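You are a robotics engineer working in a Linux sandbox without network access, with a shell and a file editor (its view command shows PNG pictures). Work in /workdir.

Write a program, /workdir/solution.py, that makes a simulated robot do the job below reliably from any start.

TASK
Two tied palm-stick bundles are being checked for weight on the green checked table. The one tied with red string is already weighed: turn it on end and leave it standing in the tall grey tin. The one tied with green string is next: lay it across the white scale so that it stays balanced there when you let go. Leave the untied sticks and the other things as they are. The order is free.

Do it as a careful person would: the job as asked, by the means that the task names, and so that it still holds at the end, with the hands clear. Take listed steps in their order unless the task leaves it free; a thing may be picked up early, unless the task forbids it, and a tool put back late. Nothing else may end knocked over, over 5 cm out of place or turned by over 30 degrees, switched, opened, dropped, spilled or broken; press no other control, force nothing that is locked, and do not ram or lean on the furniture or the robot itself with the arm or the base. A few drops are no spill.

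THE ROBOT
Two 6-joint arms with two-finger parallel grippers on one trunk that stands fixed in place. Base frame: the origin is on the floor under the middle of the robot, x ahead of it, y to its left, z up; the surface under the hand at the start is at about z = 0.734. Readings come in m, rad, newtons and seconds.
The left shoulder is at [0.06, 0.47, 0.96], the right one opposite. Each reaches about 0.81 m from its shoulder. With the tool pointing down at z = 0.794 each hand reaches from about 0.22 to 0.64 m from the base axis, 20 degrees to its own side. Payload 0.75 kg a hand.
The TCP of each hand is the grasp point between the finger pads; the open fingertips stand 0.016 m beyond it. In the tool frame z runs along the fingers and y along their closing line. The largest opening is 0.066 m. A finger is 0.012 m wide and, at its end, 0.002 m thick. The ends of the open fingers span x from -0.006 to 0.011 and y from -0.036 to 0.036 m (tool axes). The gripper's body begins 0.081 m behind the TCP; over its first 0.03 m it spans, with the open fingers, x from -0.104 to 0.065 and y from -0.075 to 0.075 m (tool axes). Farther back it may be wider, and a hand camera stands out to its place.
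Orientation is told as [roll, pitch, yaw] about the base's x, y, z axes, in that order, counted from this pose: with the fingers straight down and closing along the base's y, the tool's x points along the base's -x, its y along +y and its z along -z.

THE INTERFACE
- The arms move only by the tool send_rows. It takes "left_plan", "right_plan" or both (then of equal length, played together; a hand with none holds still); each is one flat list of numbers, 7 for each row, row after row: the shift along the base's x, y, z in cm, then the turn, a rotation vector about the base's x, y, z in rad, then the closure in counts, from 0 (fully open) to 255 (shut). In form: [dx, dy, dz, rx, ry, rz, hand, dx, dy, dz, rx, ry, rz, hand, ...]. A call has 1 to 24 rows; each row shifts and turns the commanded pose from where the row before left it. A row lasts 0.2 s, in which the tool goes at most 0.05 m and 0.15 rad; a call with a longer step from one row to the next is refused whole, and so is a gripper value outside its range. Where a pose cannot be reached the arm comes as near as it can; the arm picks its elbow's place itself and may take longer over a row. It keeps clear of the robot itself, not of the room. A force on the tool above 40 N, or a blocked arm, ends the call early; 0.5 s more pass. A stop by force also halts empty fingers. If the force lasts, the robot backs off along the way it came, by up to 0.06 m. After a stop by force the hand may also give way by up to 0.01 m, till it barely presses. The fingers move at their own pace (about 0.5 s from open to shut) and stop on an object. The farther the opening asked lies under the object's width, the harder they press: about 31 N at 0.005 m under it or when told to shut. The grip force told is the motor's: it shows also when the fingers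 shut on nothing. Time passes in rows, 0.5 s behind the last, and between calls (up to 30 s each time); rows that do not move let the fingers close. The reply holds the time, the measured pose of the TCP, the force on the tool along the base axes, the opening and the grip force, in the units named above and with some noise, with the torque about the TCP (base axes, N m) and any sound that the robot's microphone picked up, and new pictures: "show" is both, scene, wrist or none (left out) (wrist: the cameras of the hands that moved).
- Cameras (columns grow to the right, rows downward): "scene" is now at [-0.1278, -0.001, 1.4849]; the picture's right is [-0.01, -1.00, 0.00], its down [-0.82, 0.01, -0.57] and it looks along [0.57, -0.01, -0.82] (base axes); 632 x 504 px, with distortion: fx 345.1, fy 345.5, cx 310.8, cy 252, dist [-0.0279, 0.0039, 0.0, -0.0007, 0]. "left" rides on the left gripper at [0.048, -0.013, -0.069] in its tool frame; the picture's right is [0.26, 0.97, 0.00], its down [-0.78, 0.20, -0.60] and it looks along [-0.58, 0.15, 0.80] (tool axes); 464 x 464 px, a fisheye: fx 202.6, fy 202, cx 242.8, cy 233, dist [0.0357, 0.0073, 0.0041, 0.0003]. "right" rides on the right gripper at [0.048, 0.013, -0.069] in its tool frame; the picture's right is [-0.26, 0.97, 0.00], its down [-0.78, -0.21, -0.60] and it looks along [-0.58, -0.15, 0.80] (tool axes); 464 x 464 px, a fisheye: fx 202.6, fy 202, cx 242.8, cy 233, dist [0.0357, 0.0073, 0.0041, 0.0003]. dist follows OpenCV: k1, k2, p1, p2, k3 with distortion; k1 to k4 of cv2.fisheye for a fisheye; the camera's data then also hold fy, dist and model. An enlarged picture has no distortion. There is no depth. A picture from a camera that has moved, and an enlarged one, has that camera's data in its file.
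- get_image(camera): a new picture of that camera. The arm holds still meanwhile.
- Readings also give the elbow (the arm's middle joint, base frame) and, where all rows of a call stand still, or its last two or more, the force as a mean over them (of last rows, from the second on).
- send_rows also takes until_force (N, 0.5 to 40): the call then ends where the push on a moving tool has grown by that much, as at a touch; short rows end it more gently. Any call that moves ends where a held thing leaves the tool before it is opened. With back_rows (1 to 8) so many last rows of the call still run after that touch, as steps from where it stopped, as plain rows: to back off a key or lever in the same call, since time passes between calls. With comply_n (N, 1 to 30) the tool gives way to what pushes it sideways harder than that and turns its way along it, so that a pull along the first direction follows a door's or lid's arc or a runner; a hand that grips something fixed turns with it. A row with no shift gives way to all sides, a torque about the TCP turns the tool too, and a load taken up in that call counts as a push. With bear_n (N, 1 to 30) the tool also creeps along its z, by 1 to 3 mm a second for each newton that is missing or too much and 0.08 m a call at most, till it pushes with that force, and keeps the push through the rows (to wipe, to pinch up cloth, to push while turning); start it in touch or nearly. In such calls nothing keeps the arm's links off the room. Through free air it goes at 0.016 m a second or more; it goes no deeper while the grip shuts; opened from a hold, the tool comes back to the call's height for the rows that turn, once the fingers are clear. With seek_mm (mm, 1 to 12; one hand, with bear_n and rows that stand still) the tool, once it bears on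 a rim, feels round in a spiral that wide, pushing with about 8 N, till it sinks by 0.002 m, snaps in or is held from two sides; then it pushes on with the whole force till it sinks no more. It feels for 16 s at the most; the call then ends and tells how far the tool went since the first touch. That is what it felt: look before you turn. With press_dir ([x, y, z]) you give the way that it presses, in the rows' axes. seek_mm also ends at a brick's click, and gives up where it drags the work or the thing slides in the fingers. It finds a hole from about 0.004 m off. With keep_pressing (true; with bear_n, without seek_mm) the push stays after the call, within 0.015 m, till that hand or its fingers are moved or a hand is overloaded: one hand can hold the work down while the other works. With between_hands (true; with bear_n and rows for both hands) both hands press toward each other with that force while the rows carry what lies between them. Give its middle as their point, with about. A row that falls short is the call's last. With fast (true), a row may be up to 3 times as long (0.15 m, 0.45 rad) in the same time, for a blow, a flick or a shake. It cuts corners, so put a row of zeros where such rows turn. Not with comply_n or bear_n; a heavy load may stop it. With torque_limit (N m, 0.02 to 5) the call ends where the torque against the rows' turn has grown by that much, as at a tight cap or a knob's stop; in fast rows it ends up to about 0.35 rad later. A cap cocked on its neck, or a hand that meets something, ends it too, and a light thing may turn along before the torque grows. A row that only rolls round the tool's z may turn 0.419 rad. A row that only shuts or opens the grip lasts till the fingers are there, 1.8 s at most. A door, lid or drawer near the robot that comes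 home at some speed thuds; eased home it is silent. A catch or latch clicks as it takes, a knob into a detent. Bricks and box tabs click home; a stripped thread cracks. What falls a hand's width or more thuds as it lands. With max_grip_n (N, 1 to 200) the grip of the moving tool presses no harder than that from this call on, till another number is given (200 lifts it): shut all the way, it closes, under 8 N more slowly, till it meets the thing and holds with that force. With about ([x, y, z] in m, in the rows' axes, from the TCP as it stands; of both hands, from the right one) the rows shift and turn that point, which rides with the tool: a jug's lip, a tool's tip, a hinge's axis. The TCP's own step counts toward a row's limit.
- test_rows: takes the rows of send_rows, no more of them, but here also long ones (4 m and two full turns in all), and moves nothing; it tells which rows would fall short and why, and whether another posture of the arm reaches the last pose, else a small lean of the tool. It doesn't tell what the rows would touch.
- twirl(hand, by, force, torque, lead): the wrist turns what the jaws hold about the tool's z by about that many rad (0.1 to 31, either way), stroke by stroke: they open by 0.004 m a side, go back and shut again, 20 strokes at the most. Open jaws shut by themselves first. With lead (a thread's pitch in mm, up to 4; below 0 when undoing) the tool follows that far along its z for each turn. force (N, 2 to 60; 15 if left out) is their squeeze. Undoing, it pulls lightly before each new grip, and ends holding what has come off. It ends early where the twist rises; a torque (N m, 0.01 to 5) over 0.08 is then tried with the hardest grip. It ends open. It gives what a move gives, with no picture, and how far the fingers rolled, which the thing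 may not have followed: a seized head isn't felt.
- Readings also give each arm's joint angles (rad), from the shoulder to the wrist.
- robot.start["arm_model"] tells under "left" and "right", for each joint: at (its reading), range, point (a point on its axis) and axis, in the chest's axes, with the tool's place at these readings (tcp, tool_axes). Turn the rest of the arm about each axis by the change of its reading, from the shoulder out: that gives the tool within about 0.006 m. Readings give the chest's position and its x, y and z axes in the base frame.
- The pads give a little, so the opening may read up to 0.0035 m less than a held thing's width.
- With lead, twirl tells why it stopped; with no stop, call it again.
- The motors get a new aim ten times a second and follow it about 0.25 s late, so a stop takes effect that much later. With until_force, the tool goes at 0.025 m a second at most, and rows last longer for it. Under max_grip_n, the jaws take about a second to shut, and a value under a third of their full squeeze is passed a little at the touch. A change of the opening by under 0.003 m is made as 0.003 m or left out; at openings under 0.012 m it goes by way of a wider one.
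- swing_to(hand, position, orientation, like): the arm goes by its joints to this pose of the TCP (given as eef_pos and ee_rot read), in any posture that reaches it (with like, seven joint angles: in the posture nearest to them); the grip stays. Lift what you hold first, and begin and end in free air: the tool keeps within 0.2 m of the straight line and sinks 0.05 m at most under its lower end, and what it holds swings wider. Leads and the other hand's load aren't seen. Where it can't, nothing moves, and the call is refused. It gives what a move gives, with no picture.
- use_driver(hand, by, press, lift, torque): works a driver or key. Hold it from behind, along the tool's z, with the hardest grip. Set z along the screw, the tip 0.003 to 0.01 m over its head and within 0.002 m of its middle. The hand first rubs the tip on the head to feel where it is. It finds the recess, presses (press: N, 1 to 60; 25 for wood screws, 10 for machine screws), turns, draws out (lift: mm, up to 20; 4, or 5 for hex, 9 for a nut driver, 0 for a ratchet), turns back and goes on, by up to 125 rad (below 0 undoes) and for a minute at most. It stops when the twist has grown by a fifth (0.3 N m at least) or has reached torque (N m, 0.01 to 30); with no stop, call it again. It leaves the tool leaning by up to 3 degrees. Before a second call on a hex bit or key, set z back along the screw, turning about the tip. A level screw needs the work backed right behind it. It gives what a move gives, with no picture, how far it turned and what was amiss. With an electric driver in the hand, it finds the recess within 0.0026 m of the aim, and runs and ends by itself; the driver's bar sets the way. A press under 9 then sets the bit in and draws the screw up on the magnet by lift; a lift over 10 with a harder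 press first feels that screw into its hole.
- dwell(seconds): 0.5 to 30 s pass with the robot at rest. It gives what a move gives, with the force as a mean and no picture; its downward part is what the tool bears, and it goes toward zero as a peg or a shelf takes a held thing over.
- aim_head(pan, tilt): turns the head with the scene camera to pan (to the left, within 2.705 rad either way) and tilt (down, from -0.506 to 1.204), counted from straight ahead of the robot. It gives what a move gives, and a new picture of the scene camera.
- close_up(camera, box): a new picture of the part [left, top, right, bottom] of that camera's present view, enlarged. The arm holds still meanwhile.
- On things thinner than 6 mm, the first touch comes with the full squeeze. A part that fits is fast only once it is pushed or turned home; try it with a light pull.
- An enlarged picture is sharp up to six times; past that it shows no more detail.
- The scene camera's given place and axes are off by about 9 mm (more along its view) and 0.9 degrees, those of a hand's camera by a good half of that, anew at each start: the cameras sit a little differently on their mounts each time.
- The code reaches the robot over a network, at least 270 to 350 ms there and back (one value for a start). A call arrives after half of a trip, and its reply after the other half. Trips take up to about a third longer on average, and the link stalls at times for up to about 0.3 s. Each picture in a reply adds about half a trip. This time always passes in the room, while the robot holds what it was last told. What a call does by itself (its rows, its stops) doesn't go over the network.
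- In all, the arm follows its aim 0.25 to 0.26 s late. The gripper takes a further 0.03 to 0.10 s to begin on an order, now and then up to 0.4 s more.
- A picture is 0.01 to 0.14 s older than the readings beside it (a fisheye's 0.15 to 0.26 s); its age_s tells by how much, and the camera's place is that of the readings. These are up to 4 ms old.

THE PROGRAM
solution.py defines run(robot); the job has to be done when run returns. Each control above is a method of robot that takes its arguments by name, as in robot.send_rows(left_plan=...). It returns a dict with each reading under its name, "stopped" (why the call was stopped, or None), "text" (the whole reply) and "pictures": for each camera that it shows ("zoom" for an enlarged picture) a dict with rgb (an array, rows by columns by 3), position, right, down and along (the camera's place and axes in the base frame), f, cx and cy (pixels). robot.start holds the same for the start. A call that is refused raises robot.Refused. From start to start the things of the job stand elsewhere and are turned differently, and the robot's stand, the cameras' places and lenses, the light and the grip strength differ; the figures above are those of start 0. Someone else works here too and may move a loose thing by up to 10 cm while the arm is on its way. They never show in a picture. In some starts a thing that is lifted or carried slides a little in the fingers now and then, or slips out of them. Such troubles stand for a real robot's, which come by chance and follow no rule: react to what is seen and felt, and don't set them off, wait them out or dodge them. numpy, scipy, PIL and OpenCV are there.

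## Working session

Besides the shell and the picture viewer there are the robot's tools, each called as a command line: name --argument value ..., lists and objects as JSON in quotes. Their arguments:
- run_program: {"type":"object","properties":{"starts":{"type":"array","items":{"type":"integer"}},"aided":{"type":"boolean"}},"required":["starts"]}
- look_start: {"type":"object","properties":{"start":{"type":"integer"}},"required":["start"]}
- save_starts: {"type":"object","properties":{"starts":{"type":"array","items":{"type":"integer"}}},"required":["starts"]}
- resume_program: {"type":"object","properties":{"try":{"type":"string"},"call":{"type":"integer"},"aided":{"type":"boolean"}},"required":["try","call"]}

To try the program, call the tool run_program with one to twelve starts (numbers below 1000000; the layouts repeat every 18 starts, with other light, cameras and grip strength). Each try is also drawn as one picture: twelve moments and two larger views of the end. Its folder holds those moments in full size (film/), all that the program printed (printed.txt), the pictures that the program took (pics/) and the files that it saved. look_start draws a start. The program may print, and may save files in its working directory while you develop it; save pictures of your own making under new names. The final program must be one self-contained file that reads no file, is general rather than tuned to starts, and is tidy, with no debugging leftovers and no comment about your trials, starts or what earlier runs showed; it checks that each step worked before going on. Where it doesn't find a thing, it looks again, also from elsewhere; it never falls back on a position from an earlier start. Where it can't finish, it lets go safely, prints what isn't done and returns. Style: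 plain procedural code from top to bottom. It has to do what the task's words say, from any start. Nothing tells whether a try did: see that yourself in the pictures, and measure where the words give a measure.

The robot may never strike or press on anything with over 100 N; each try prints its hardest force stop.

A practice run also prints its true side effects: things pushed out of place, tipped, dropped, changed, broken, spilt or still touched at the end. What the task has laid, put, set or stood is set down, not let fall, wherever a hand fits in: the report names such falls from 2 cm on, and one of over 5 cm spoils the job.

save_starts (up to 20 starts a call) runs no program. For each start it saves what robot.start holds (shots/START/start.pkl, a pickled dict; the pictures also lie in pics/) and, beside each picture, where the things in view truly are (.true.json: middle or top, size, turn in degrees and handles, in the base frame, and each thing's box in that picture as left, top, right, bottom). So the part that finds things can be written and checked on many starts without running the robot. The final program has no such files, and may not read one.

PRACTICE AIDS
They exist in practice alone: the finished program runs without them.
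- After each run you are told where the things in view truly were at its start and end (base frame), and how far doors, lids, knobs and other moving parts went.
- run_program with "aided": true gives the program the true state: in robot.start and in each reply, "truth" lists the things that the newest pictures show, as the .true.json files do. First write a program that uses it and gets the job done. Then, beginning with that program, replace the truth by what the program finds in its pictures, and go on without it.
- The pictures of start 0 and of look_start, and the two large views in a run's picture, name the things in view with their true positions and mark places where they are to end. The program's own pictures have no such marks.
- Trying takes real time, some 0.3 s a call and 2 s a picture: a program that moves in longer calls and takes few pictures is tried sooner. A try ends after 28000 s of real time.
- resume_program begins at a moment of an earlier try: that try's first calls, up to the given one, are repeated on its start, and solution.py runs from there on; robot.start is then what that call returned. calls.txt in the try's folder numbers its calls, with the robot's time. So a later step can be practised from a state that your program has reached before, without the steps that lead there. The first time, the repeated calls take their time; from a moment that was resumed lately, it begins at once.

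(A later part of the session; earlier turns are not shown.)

run_program --starts '[32016,33014,34007,35000,36009,37001,38011,39010,40014,41011,42000,43000]'

```text
start 32016: the program ran to its end; ended at 203 s after 122 calls; force stops 0; side effects: none; picture: runs/028_start32016/film.png
truly, at the start (base frame, m): red-tied stick bundle middle [0.574, -0.05, 0.775], turned -90.0 degrees; tall stick tin middle [0.479, -0.217, 0.835], turned -29.0 degrees; tied stick bundle middle [0.526, 0.175, 0.759], turned -81.0 degrees; bundle scale pan top [0.538, -0.05, 0.758], turned -90.0 degrees; raffia tail middle [0.322, 0.099, 0.749]; raffia tail middle [0.328, 0.168, 0.743]; bundle scale tare button middle [0.434, -0.105, 0.759], slid to -0.0 (shut 0.0, open 0.002); raffia tail middle [0.418, 0.113, 0.748]; bundle scale middle [0.52, -0.05, 0.749], turned -90.0 degrees
truly, at the end (base frame, m): red-tied stick bundle middle [0.434, -0.201, 0.979], turned -106.0 degrees; tall stick tin middle [0.479, -0.216, 0.835], turned -28.0 degrees; tied stick bundle middle [0.525, -0.037, 0.775], turned -90.0 degrees; bundle scale pan top [0.538, -0.05, 0.758], turned -90.0 degrees; palm stick middle [0.479, 0.394, 0.753], turned -77.0 degrees; palm stick middle [0.477, 0.358, 0.752], turned -81.0 degrees; palm stick middle [0.478, 0.399, 0.75], turned -95.0 degrees; palm stick middle [0.481, 0.366, 0.754], turned -80.0 degrees; palm stick middle [0.483, 0.378, 0.754], turned -77.0 degrees; palm stick middle [0.468, 0.412, 0.745], turned -76.0 degrees; palm stick middle [0.471, 0.415, 0.749], turned -72.0 degrees; palm stick middle [0.474, 0.377, 0.747], turned -78.0 degrees; palm stick middle [0.476, 0.363, 0.751], turned -82.0 degrees; palm stick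 middle [0.488, 0.374, 0.751], turned -81.0 degrees; palm stick middle [0.473, 0.345, 0.747], turned -81.0 degrees; palm stick middle [0.48, 0.364, 0.745], turned -80.0 degrees
truly, parts that move: bundle scale tare button slides from 0 (shut) to 2 (open) mm: -0 at the start, -0 to -0 on the way, -0 at the end

start 33014: the program ran to its end; ended at 199 s after 122 calls; force stops 0; side effects: none; picture: runs/028_start33014/film.png
truly, at the start (base frame, m): red-tied stick bundle middle [0.574, -0.1, 0.775], turned -90.0 degrees; tall stick tin middle [0.485, -0.268, 0.835], turned -29.0 degrees; tied stick bundle middle [0.526, 0.125, 0.759], turned -81.0 degrees; bundle scale pan top [0.538, -0.1, 0.758], turned -90.0 degrees; raffia tail middle [0.322, 0.049, 0.749]; raffia tail middle [0.328, 0.118, 0.743]; bundle scale tare button middle [0.434, -0.155, 0.759], slid to -0.0 (shut 0.0, open 0.002); raffia tail middle [0.418, 0.063, 0.748]; bundle scale middle [0.52, -0.1, 0.749], turned -90.0 degrees
truly, at the end (base frame, m): red-tied stick bundle middle [0.439, -0.277, 0.979], turned -76.0 degrees; tall stick tin middle [0.485, -0.268, 0.835], turned -30.0 degrees; tied stick bundle middle [0.508, -0.073, 0.775], turned -96.0 degrees; bundle scale pan top [0.538, -0.1, 0.758], turned -90.0 degrees; palm stick middle [0.479, 0.344, 0.753], turned -77.0 degrees; palm stick middle [0.478, 0.349, 0.75], turned -95.0 degrees; palm stick middle [0.471, 0.365, 0.749], turned -72.0 degrees; palm stick middle [0.468, 0.362, 0.745], turned -76.0 degrees; palm stick middle [0.477, 0.308, 0.752], turned -81.0 degrees; palm stick middle [0.481, 0.316, 0.754], turned -80.0 degrees; palm stick middle [0.483, 0.328, 0.754], turned -77.0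 degrees; palm stick middle [0.474, 0.327, 0.747], turned -78.0 degrees; palm stick middle [0.484, 0.35, 0.748], turned -75.0 degrees; palm stick middle [0.476, 0.313, 0.751], turned -82.0 degrees; palm stick middle [0.488, 0.324, 0.751], turned -81.0 degrees; palm stick middle [0.487, 0.378, 0.746], turned -72.0 degrees
truly, parts that move: bundle scale tare button slides from 0 (shut) to 2 (open) mm: -0 at the start, -0 to -0 on the way, -0 at the end

start 34007: the program ran to its end; ended at 183 s after 108 calls; force stops 0; side effects: none; picture: runs/028_start34007/film.png
truly, at the start (base frame, m): red-tied stick bundle middle [0.574, -0.05, 0.775], turned -90.0 degrees; tall stick tin middle [0.542, -0.221, 0.835], turned 78.0 degrees; tied stick bundle middle [0.526, 0.175, 0.759], turned -81.0 degrees; bundle scale pan top [0.538, -0.05, 0.758], turned -90.0 degrees; raffia tail middle [0.322, 0.099, 0.749]; raffia tail middle [0.328, 0.168, 0.743]; bundle scale tare button middle [0.434, -0.105, 0.759], slid to -0.0 (shut 0.0, open 0.002); raffia tail middle [0.418, 0.113, 0.748]; bundle scale middle [0.52, -0.05, 0.749], turned -90.0 degrees
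truly, at the end (base frame, m): red-tied stick bundle middle [0.495, -0.212, 0.978], turned -101.0 degrees; tall stick tin middle [0.542, -0.221, 0.835], turned 78.0 degrees; tied stick bundle middle [0.521, -0.033, 0.775], turned -94.0 degrees; bundle scale pan top [0.538, -0.049, 0.758], turned -90.0 degrees; palm stick middle [0.479, 0.394, 0.753], turned -77.0 degrees; palm stick middle [0.477, 0.358, 0.752], turned -81.0 degrees; palm stick middle [0.478, 0.399, 0.75], turned -95.0 degrees; palm stick middle [0.481, 0.366, 0.754], turned -80.0 degrees; palm stick middle [0.483, 0.378, 0.754], turned -77.0 degrees; palm stick middle [0.468, 0.412, 0.745], turned -76.0 degrees; palm stick middle [0.471, 0.415, 0.749], turned -72.0 degrees; palm stick middle [0.474, 0.377, 0.747], turned -78.0 degrees; palm stick middle [0.476, 0.363, 0.751], turned -82.0 degrees; palm stick middle [0.488, 0.374, 0.751], turned -81.0 degrees; palm stick middle [0.473, 0.345, 0.747], turned -81.0 degrees; palm stick middle [0.484, 0.4, 0.748], turned -75.0 degrees
truly, parts that move: bundle scale tare button slides from 0 (shut) to 2 (open) mm: -0 at the start, -0 to -0 on the way, -0 at the end

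start 35000: the program ran to its end; ended at 209 s after 127 calls; force stops 0; side effects: none; picture: runs/028_start35000/film.png
truly, at the start (base frame, m): red-tied stick bundle middle [0.574, -0.05, 0.775], turned -90.0 degrees; tall stick tin middle [0.583, -0.23, 0.835], turned 151.0 degrees; tied stick bundle middle [0.526, 0.175, 0.759], turned -81.0 degrees; bundle scale pan top [0.538, -0.05, 0.758], turned -90.0 degrees; raffia tail middle [0.322, 0.099, 0.749]; raffia tail middle [0.328, 0.168, 0.743]; raffia tail middle [0.418, 0.113, 0.748]; bundle scale tare button middle [0.434, -0.105, 0.759], slid to -0.0 (shut 0.0, open 0.002); bundle scale middle [0.52, -0.05, 0.749], turned -90.0 degrees
truly, at the end (base frame, m): red-tied stick bundle middle [0.536, -0.221, 0.979], turned -103.0 degrees; tall stick tin middle [0.583, -0.23, 0.835], turned 151.0 degrees; tied stick bundle middle [0.511, -0.026, 0.775], turned -89.0 degrees; bundle scale pan top [0.538, -0.05, 0.758], turned -90.0 degrees; palm stick middle [0.479, 0.394, 0.753], turned -77.0 degrees; palm stick middle [0.477, 0.358, 0.752], turned -81.0 degrees; palm stick middle [0.478, 0.399, 0.75], turned -95.0 degrees; palm stick middle [0.481, 0.366, 0.754], turned -80.0 degrees; palm stick middle [0.483, 0.378, 0.754], turned -77.0 degrees; palm stick middle [0.468, 0.412, 0.745], turned -76.0 degrees; palm stick middle [0.471, 0.415, 0.749], turned -72.0 degrees; palm stick middle [0.474, 0.377, 0.747], turned -78.0 degrees; palm stick middle [0.476, 0.363, 0.751], turned -82.0 degrees; palm stick middle [0.488, 0.374, 0.751], turned -81.0 degrees; palm stick middle [0.473, 0.345, 0.747], turned -81.0 degrees; palm stick middle [0.484, 0.4, 0.748], turned -75.0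 degrees
truly, parts that move: bundle scale tare button slides from 0 (shut) to 2 (open) mm: -0 at the start, -0 to -0 on the way, -0 at the end

start 36009: the program ran to its end; ended at 195 s after 120 calls; force stops 0; side effects: none; picture: runs/028_start36009/film.png
truly, at the start (base frame, m): red-tied stick bundle middle [0.574, -0.1, 0.775], turned -90.0 degrees; tall stick tin middle [0.503, -0.287, 0.835], turned -13.0 degrees; tied stick bundle middle [0.526, 0.125, 0.759], turned -81.0 degrees; bundle scale pan top [0.538, -0.1, 0.758], turned -90.0 degrees; raffia tail middle [0.322, 0.049, 0.749]; bundle scale tare button middle [0.434, -0.155, 0.759], slid to -0.0 (shut 0.0, open 0.002); raffia tail middle [0.328, 0.118, 0.743]; raffia tail middle [0.418, 0.063, 0.748]; bundle scale middle [0.52, -0.1, 0.749], turned -90.0 degrees
truly, at the end (base frame, m): red-tied stick bundle middle [0.456, -0.282, 0.978], turned -94.0 degrees; tall stick tin middle [0.503, -0.287, 0.835], turned -13.0 degrees; tied stick bundle middle [0.517, -0.077, 0.775], turned -94.0 degrees; bundle scale pan top [0.537, -0.099, 0.758], turned -90.0 degrees; palm stick middle [0.479, 0.344, 0.753], turned -77.0 degrees; palm stick middle [0.478, 0.349, 0.75], turned -95.0 degrees; palm stick middle [0.468, 0.362, 0.745], turned -76.0 degrees; palm stick middle [0.471, 0.365, 0.749], turned -72.0 degrees; palm stick middle [0.477, 0.308, 0.752], turned -81.0 degrees; palm stick middle [0.481, 0.316, 0.754], turned -80.0 degrees; palm stick middle [0.483, 0.328, 0.754], turned -77.0 degrees; palm stick middle [0.474, 0.327, 0.747], turned -78.0 degrees; palm stick middle [0.484, 0.35, 0.748], turned -75.0 degrees; palm stick middle [0.476, 0.313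, 0.751], turned -82.0 degrees; palm stick middle [0.488, 0.324, 0.751], turned -81.0 degrees; palm stick middle [0.494, 0.361, 0.748], turned -74.0 degrees
truly, parts that move: bundle scale tare button slides from 0 (shut) to 2 (open) mm: -0 at the start, -0 to -0 on the way, -0 at the end

start 37001: the program ran to its end; ended at 179 s after 108 calls; force stops 0; side effects: none; picture: runs/028_start37001/film.png
truly, at the start (base frame, m): red-tied stick bundle middle [0.574, -0.05, 0.775], turned -90.0 degrees; tall stick tin middle [0.693, -0.233, 0.835], turned 108.0 degrees; tied stick bundle middle [0.514, 0.151, 0.759], turned -93.0 degrees; bundle scale pan top [0.538, -0.05, 0.758], turned -90.0 degrees; bundle scale tare button middle [0.434, -0.105, 0.759], slid to -0.0 (shut 0.0, open 0.002); raffia tail middle [0.3, 0.126, 0.745]; raffia tail middle [0.32, 0.187, 0.743]; raffia tail middle [0.395, 0.114, 0.748]; bundle scale middle [0.52, -0.05, 0.749], turned -90.0 degrees
truly, at the end (base frame, m): red-tied stick bundle middle [0.645, -0.231, 0.979], turned -96.0 degrees; tall stick tin middle [0.692, -0.232, 0.835], turned 109.0 degrees; tied stick bundle middle [0.526, -0.033, 0.775], turned -92.0 degrees; bundle scale pan top [0.538, -0.048, 0.758], turned -90.0 degrees; palm stick middle [0.479, 0.394, 0.753], turned -77.0 degrees; palm stick middle [0.477, 0.358, 0.752], turned -81.0 degrees; palm stick middle [0.481, 0.366, 0.754], turned -80.0 degrees; palm stick middle [0.478, 0.399, 0.75], turned -95.0 degrees; palm stick middle [0.483, 0.378, 0.754], turned -77.0 degrees; palm stick middle [0.474, 0.377, 0.747], turned -78.0 degrees; palm stick middle [0.476, 0.363, 0.751], turned -82.0 degrees; palm stick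 middle [0.468, 0.412, 0.745], turned -76.0 degrees; palm stick middle [0.471, 0.415, 0.749], turned -72.0 degrees; palm stick middle [0.473, 0.345, 0.747], turned -81.0 degrees; palm stick middle [0.488, 0.374, 0.751], turned -81.0 degrees; palm stick middle [0.48, 0.364, 0.745], turned -80.0 degrees
truly, parts that move: bundle scale tare button slides from 0 (shut) to 2 (open) mm: -0 at the start, -0 to -0 on the way, -0 at the end

start 38011: the program ran to its end; ended at 223 s after 136 calls; force stops 0; side effects: none; picture: runs/028_start38011/film.png
truly, at the start (base frame, m): red-tied stick bundle middle [0.574, -0.05, 0.775], turned -90.0 degrees; tall stick tin middle [0.548, -0.252, 0.835], turned -70.0 degrees; tied stick bundle middle [0.526, 0.175, 0.759], turned -81.0 degrees; bundle scale pan top [0.538, -0.05, 0.758], turned -90.0 degrees; raffia tail middle [0.322, 0.099, 0.749]; raffia tail middle [0.328, 0.168, 0.743]; raffia tail middle [0.418, 0.113, 0.748]; bundle scale tare button middle [0.434, -0.105, 0.759], slid to -0.0 (shut 0.0, open 0.002)
truly, at the end (base frame, m): red-tied stick bundle middle [0.5, -0.246, 0.978], turned -96.0 degrees; tall stick tin middle [0.548, -0.252, 0.835], turned -70.0 degrees; tied stick bundle middle [0.518, -0.034, 0.775], turned -92.0 degrees; bundle scale pan top [0.538, -0.049, 0.758], turned -90.0 degrees; palm stick middle [0.479, 0.394, 0.753], turned -77.0 degrees; palm stick middle [0.477, 0.358, 0.752], turned -81.0 degrees; palm stick middle [0.479, 0.399, 0.75], turned -95.0 degrees; palm stick middle [0.481, 0.366, 0.754], turned -80.0 degrees; palm stick middle [0.483, 0.378, 0.754], turned -77.0 degrees; palm stick middle [0.468, 0.412, 0.745], turned -76.0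 degrees; palm stick middle [0.471, 0.415, 0.749], turned -72.0 degrees; palm stick middle [0.474, 0.377, 0.747], turned -78.0 degrees; palm stick middle [0.476, 0.363, 0.751], turned -82.0 degrees; palm stick middle [0.488, 0.374, 0.751], turned -81.0 degrees; palm stick middle [0.474, 0.345, 0.747], turned -81.0 degrees; palm stick middle [0.484, 0.4, 0.748], turned -75.0 degrees
truly, parts that move: bundle scale tare button slides from 0 (shut) to 2 (open) mm: -0 at the start, -0 to -0 on the way, -0 at the end

start 39010: the program ran to its end; ended at 217 s after 125 calls; force stops 0; side effects: none; picture: runs/028_start39010/film.png
truly, at the start (base frame, m): red-tied stick bundle middle [0.574, 0.05, 0.775], turned -90.0 degrees; tall stick tin middle [0.664, -0.153, 0.835], turned -66.0 degrees; tied stick bundle middle [0.526, 0.275, 0.759], turned -81.0 degrees; bundle scale pan top [0.538, 0.05, 0.758], turned -90.0 degrees; raffia tail middle [0.322, 0.199, 0.749]; raffia tail middle [0.328, 0.268, 0.743]; raffia tail middle [0.418, 0.213, 0.748]; bundle scale tare button middle [0.434, -0.005, 0.759], slid to -0.0 (shut 0.0, open 0.002); bundle scale middle [0.52, 0.05, 0.749], turned -90.0 degrees
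truly, at the end (base frame, m): red-tied stick bundle middle [0.623, -0.148, 0.985], turned -96.0 degrees; tall stick tin middle [0.664, -0.153, 0.835], turned -66.0 degrees; tied stick bundle middle [0.529, 0.068, 0.775], turned -95.0 degrees; bundle scale pan top [0.538, 0.051, 0.758], turned -90.0 degrees; palm stick middle [0.477, 0.458, 0.752], turned -81.0 degrees; palm stick middle [0.481, 0.466, 0.754], turned -80.0 degrees; palm stick middle [0.474, 0.445, 0.747], turned -81.0 degrees; palm stick middle [0.479, 0.494, 0.753], turned -77.0 degrees; palm stick middle [0.476, 0.463, 0.751], turned -82.0 degrees; palm stick middle [0.483, 0.478, 0.754], turned -77.0 degrees; palm stick middle [0.482, 0.456, 0.745], turned -82.0 degrees; palm stick middle [0.474, 0.477, 0.747], turned -78.0 degrees; palm stick middle [0.48, 0.464, 0.745], turned -80.0 degrees; palm stick middle [0.479, 0.499, 0.75], turned -95.0 degrees; palm stick middle [0.497, 0.457, 0.75], turned -83.0 degrees; palm stick middle [0.488, 0.474, 0.751], turned -81.0 degrees
truly, parts that move: bundle scale tare button slides from 0 (shut) to 2 (open) mm: -0 at the start, -0 to -0 on the way, -0 at the end

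start 40014: the program ran to its end; ended at 214 s after 124 calls; force stops 0; side effects: none; picture: runs/028_start40014/film.png
truly, at the start (base frame, m): red-tied stick bundle middle [0.574, -0.05, 0.775], turned -90.0 degrees; tall stick tin middle [0.464, -0.268, 0.836], turned -98.0 degrees; tied stick bundle middle [0.526, 0.175, 0.759], turned -81.0 degrees; bundle scale pan top [0.538, -0.05, 0.758], turned -90.0 degrees; raffia tail middle [0.322, 0.099, 0.749]; raffia tail middle [0.328, 0.168, 0.743]; bundle scale tare button middle [0.434, -0.105, 0.759], slid to -0.0 (shut 0.0, open 0.002); raffia tail middle [0.418, 0.113, 0.748]; bundle scale middle [0.52, -0.05, 0.749], turned -90.0 degrees
truly, at the end (base frame, m): red-tied stick bundle middle [0.419, -0.262, 0.983], turned -104.0 degrees; tall stick tin middle [0.464, -0.268, 0.836], turned -98.0 degrees; tied stick bundle middle [0.527, -0.03, 0.775], turned -87.0 degrees; bundle scale pan top [0.538, -0.05, 0.758], turned -90.0 degrees; palm stick middle [0.479, 0.394, 0.753], turned -77.0 degrees; palm stick middle [0.477, 0.358, 0.752], turned -81.0 degrees; palm stick middle [0.481, 0.366, 0.754], turned -80.0 degrees; palm stick middle [0.478, 0.399, 0.75], turned -95.0 degrees; palm stick middle [0.483, 0.378, 0.754], turned -77.0 degrees; palm stick middle [0.474, 0.377, 0.747], turned -78.0 degrees; palm stick middle [0.476, 0.363, 0.751], turned -82.0 degrees; palm stick middle [0.468, 0.412, 0.745], turned -76.0 degrees; palm stick middle [0.471, 0.415, 0.749], turned -72.0 degrees; palm stick middle [0.473, 0.345, 0.747], turned -81.0 degrees; palm stick middle [0.488, 0.374, 0.751], turned -81.0 degrees; palm stick middle [0.48, 0.364, 0.745], turned -80.0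 degrees
truly, parts that move: bundle scale tare button slides from 0 (shut) to 2 (open) mm: -0 at the start, -0 to -0 on the way, -0 at the end

start 41011: the program ran to its end; ended at 187 s after 113 calls; force stops 0; side effects: none; picture: runs/028_start41011/film.png
truly, at the start (base frame, m): red-tied stick bundle middle [0.574, -0.05, 0.775], turned -90.0 degrees; tall stick tin middle [0.467, -0.257, 0.835], turned -72.0 degrees; tied stick bundle middle [0.526, 0.175, 0.759], turned -81.0 degrees; bundle scale pan top [0.538, -0.05, 0.758], turned -90.0 degrees; raffia tail middle [0.322, 0.099, 0.749]; raffia tail middle [0.328, 0.168, 0.743]; raffia tail middle [0.418, 0.113, 0.748]; bundle scale tare button middle [0.434, -0.105, 0.759], slid to -0.0 (shut 0.0, open 0.002)
truly, at the end (base frame, m): red-tied stick bundle middle [0.426, -0.26, 0.984], turned -98.0 degrees; tall stick tin middle [0.467, -0.257, 0.835], turned -72.0 degrees; tied stick bundle middle [0.522, -0.04, 0.775], turned -98.0 degrees; bundle scale pan top [0.538, -0.05, 0.758], turned -90.0 degrees; palm stick middle [0.479, 0.394, 0.753], turned -77.0 degrees; palm stick middle [0.477, 0.358, 0.752], turned -81.0 degrees; palm stick middle [0.481, 0.366, 0.754], turned -80.0 degrees; palm stick middle [0.479, 0.399, 0.75], turned -95.0 degrees; palm stick middle [0.483, 0.378, 0.754], turned -77.0 degrees; palm stick middle [0.468, 0.412, 0.745], turned -76.0 degrees; palm stick middle [0.471, 0.415, 0.749], turned -72.0 degrees; palm stick middle [0.474, 0.377, 0.747], turned -78.0 degrees; palm stick middle [0.476, 0.363, 0.751], turned -82.0 degrees; palm stick middle [0.488, 0.374, 0.751], turned -81.0 degrees; palm stick middle [0.474, 0.345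, 0.747], turned -81.0 degrees; palm stick middle [0.48, 0.364, 0.745], turned -80.0 degrees
truly, parts that move: bundle scale tare button slides from 0 (shut) to 2 (open) mm: -0 at the start, -0 to -0 on the way, -0 at the end

start 42000: the program ran to its end; ended at 229 s after 138 calls; force stops 0; side effects: none; picture: runs/028_start42000/film.png
truly, at the start (base frame, m): red-tied stick bundle middle [0.574, -0.05, 0.775], turned -90.0 degrees; tall stick tin middle [0.722, -0.24, 0.835], turned -6.0 degrees; tied stick bundle middle [0.571, 0.138, 0.759], turned -88.0 degrees; bundle scale pan top [0.538, -0.05, 0.758], turned -90.0 degrees; raffia tail middle [0.359, 0.089, 0.749]; raffia tail middle [0.375, 0.157, 0.743]; bundle scale tare button middle [0.434, -0.105, 0.759], slid to -0.0 (shut 0.0, open 0.002); raffia tail middle [0.456, 0.091, 0.748]
truly, at the end (base frame, m): red-tied stick bundle middle [0.674, -0.246, 0.978], turned -83.0 degrees; tall stick tin middle [0.722, -0.24, 0.835], turned -6.0 degrees; tied stick bundle middle [0.524, -0.033, 0.775], turned -92.0 degrees; bundle scale pan top [0.538, -0.05, 0.758], turned -90.0 degrees; palm stick middle [0.479, 0.394, 0.753], turned -77.0 degrees; palm stick middle [0.477, 0.358, 0.752], turned -81.0 degrees; palm stick middle [0.481, 0.366, 0.754], turned -80.0 degrees; palm stick middle [0.479, 0.399, 0.75], turned -95.0 degrees; palm stick middle [0.483, 0.378, 0.754], turned -77.0 degrees; palm stick middle [0.468, 0.412, 0.745], turned -76.0 degrees; palm stick middle [0.474, 0.377, 0.747], turned -78.0 degrees; palm stick middle [0.471, 0.415, 0.749], turned -72.0 degrees; palm stick middle [0.476, 0.363, 0.751], turned -82.0 degrees; palm stick middle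 [0.488, 0.374, 0.751], turned -81.0 degrees; palm stick middle [0.474, 0.345, 0.747], turned -81.0 degrees; palm stick middle [0.48, 0.364, 0.745], turned -80.0 degrees
truly, parts that move: bundle scale tare button slides from 0 (shut) to 2 (open) mm: -0 at the start, -0 to -0 on the way, -0 at the end

start 43000: the program ran to its end; ended at 205 s after 124 calls; force stops 0; side effects: none; picture: runs/028_start43000/film.png
truly, at the start (base frame, m): red-tied stick bundle middle [0.574, -0.05, 0.775], turned -90.0 degrees; tall stick tin middle [0.679, -0.257, 0.835], turned 67.0 degrees; tied stick bundle middle [0.526, 0.175, 0.759], turned -81.0 degrees; bundle scale pan top [0.538, -0.05, 0.758], turned -90.0 degrees; raffia tail middle [0.322, 0.099, 0.749]; raffia tail middle [0.328, 0.168, 0.743]; bundle scale tare button middle [0.434, -0.105, 0.759], slid to -0.0 (shut 0.0, open 0.002); raffia tail middle [0.418, 0.113, 0.748]; bundle scale middle [0.52, -0.05, 0.749], turned -90.0 degrees
truly, at the end (base frame, m): red-tied stick bundle middle [0.633, -0.246, 0.978], turned -104.0 degrees; tall stick tin middle [0.679, -0.257, 0.835], turned 67.0 degrees; tied stick bundle middle [0.513, -0.036, 0.775], turned -93.0 degrees; bundle scale pan top [0.538, -0.05, 0.758], turned -90.0 degrees; palm stick middle [0.479, 0.394, 0.753], turned -77.0 degrees; palm stick middle [0.477, 0.358, 0.752], turned -81.0 degrees; palm stick middle [0.481, 0.366, 0.754], turned -80.0 degrees; palm stick middle [0.479, 0.399, 0.75], turned -95.0 degrees; palm stick middle [0.483, 0.378, 0.754], turned -77.0 degrees; palm stick middle [0.468, 0.412, 0.745], turned -76.0 degrees; palm stick middle [0.474, 0.377, 0.747], turned -78.0 degrees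; palm stick middle [0.471, 0.415, 0.749], turned -72.0 degrees; palm stick middle [0.476, 0.363, 0.751], turned -82.0 degrees; palm stick middle [0.488, 0.374, 0.751], turned -81.0 degrees; palm stick middle [0.474, 0.345, 0.747], turned -81.0 degrees; palm stick middle [0.48, 0.364, 0.745], turned -80.0 degrees
truly, parts that move: bundle scale tare button slides from 0 (shut) to 2 (open) mm: -0 at the start, -0 to -0 on the way, -0 at the end
```

```bash
cd /workdir/runs; for d in 028_*; do echo -n "$d printed=$(wc -c < $d/printed.txt) : "; awk '{c=$4; if(c=="send_rows") s=s "."; else if(c=="get_image") s=s "i"; else if(c=="close_up") s=s "H"} END{print s}' $d/calls.txt; done; ls 028_start38011; head -3 028_start38011/calls.txt
```

```text
028_start32016 printed=0 : ......H..i.i.......H..i.i.i....................H..i.i.i......i..i....i.i.i.i............H..i.i.i......H............H
028_start33014 printed=0 : ......H..i.i......H..i.i.i....................H..i.i.i.....i..i..i.i.i.i............H..i.i..i.......H..............H
028_start34007 printed=0 : ......H..i.i.i...................H..i.i.i.....i..i....i.i.i.i............H..i.i.i......H..............H
028_start35000 printed=0 : ......H..i.i......H..i.i.i........................H..i.i.i.....i..i...i.i.i.i..............H..i.i.i......H..............H
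028_start36009 printed=0 : ......H..i.i.i...................H..i.i.i......i...i..i.i.i.i...........H..i.i......H..i.i.i.......H.............H
028_start37001 printed=0 : ......H..i.i.i..................H..i.i.i......i..i..i.i.i.i.............H..i.i..i.......H.............H
028_start38011 printed=0 : ......H..i.i.i..................H..i.i.......H..i.i.i......i..i..i.i.i.i.............H..i..i......H..i.i.i.......H..............H
028_start39010 printed=0 : ......H..i.i.......H..i.i.i......................H..i.i.i.....i...i.....i.i.i.i.............H..i.i.i......H...........H
028_start40014 printed=0 : ......H..i.i.......H..i.i.i...................H..i.i.i.....i...i..i.i.i.i..............H..i.i.i.......H..............H
028_start41011 printed=0 : ......H..i..i..i......................H..i.i.i.....i...i...i.i.i.i............H..i.i.i.......H.............H
028_start42000 printed=0 : ......H..i.i......H..i.i.i...................H..i.i.i.......i..i..i...i.i.i.i............H..i..i......H..i.i.i......H.............H
028_start43000 printed=0 : ......H..i.i.i....................H..i.i..i......i...i..i.i.i.i.............H..i.i......H..i.i.i.......H.............H
calls.txt
film
film.png
pics
printed.txt
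solution.py
1 1.3 s send_rows
2 4.5 s send_rows
3 7.7 s send_rows
```

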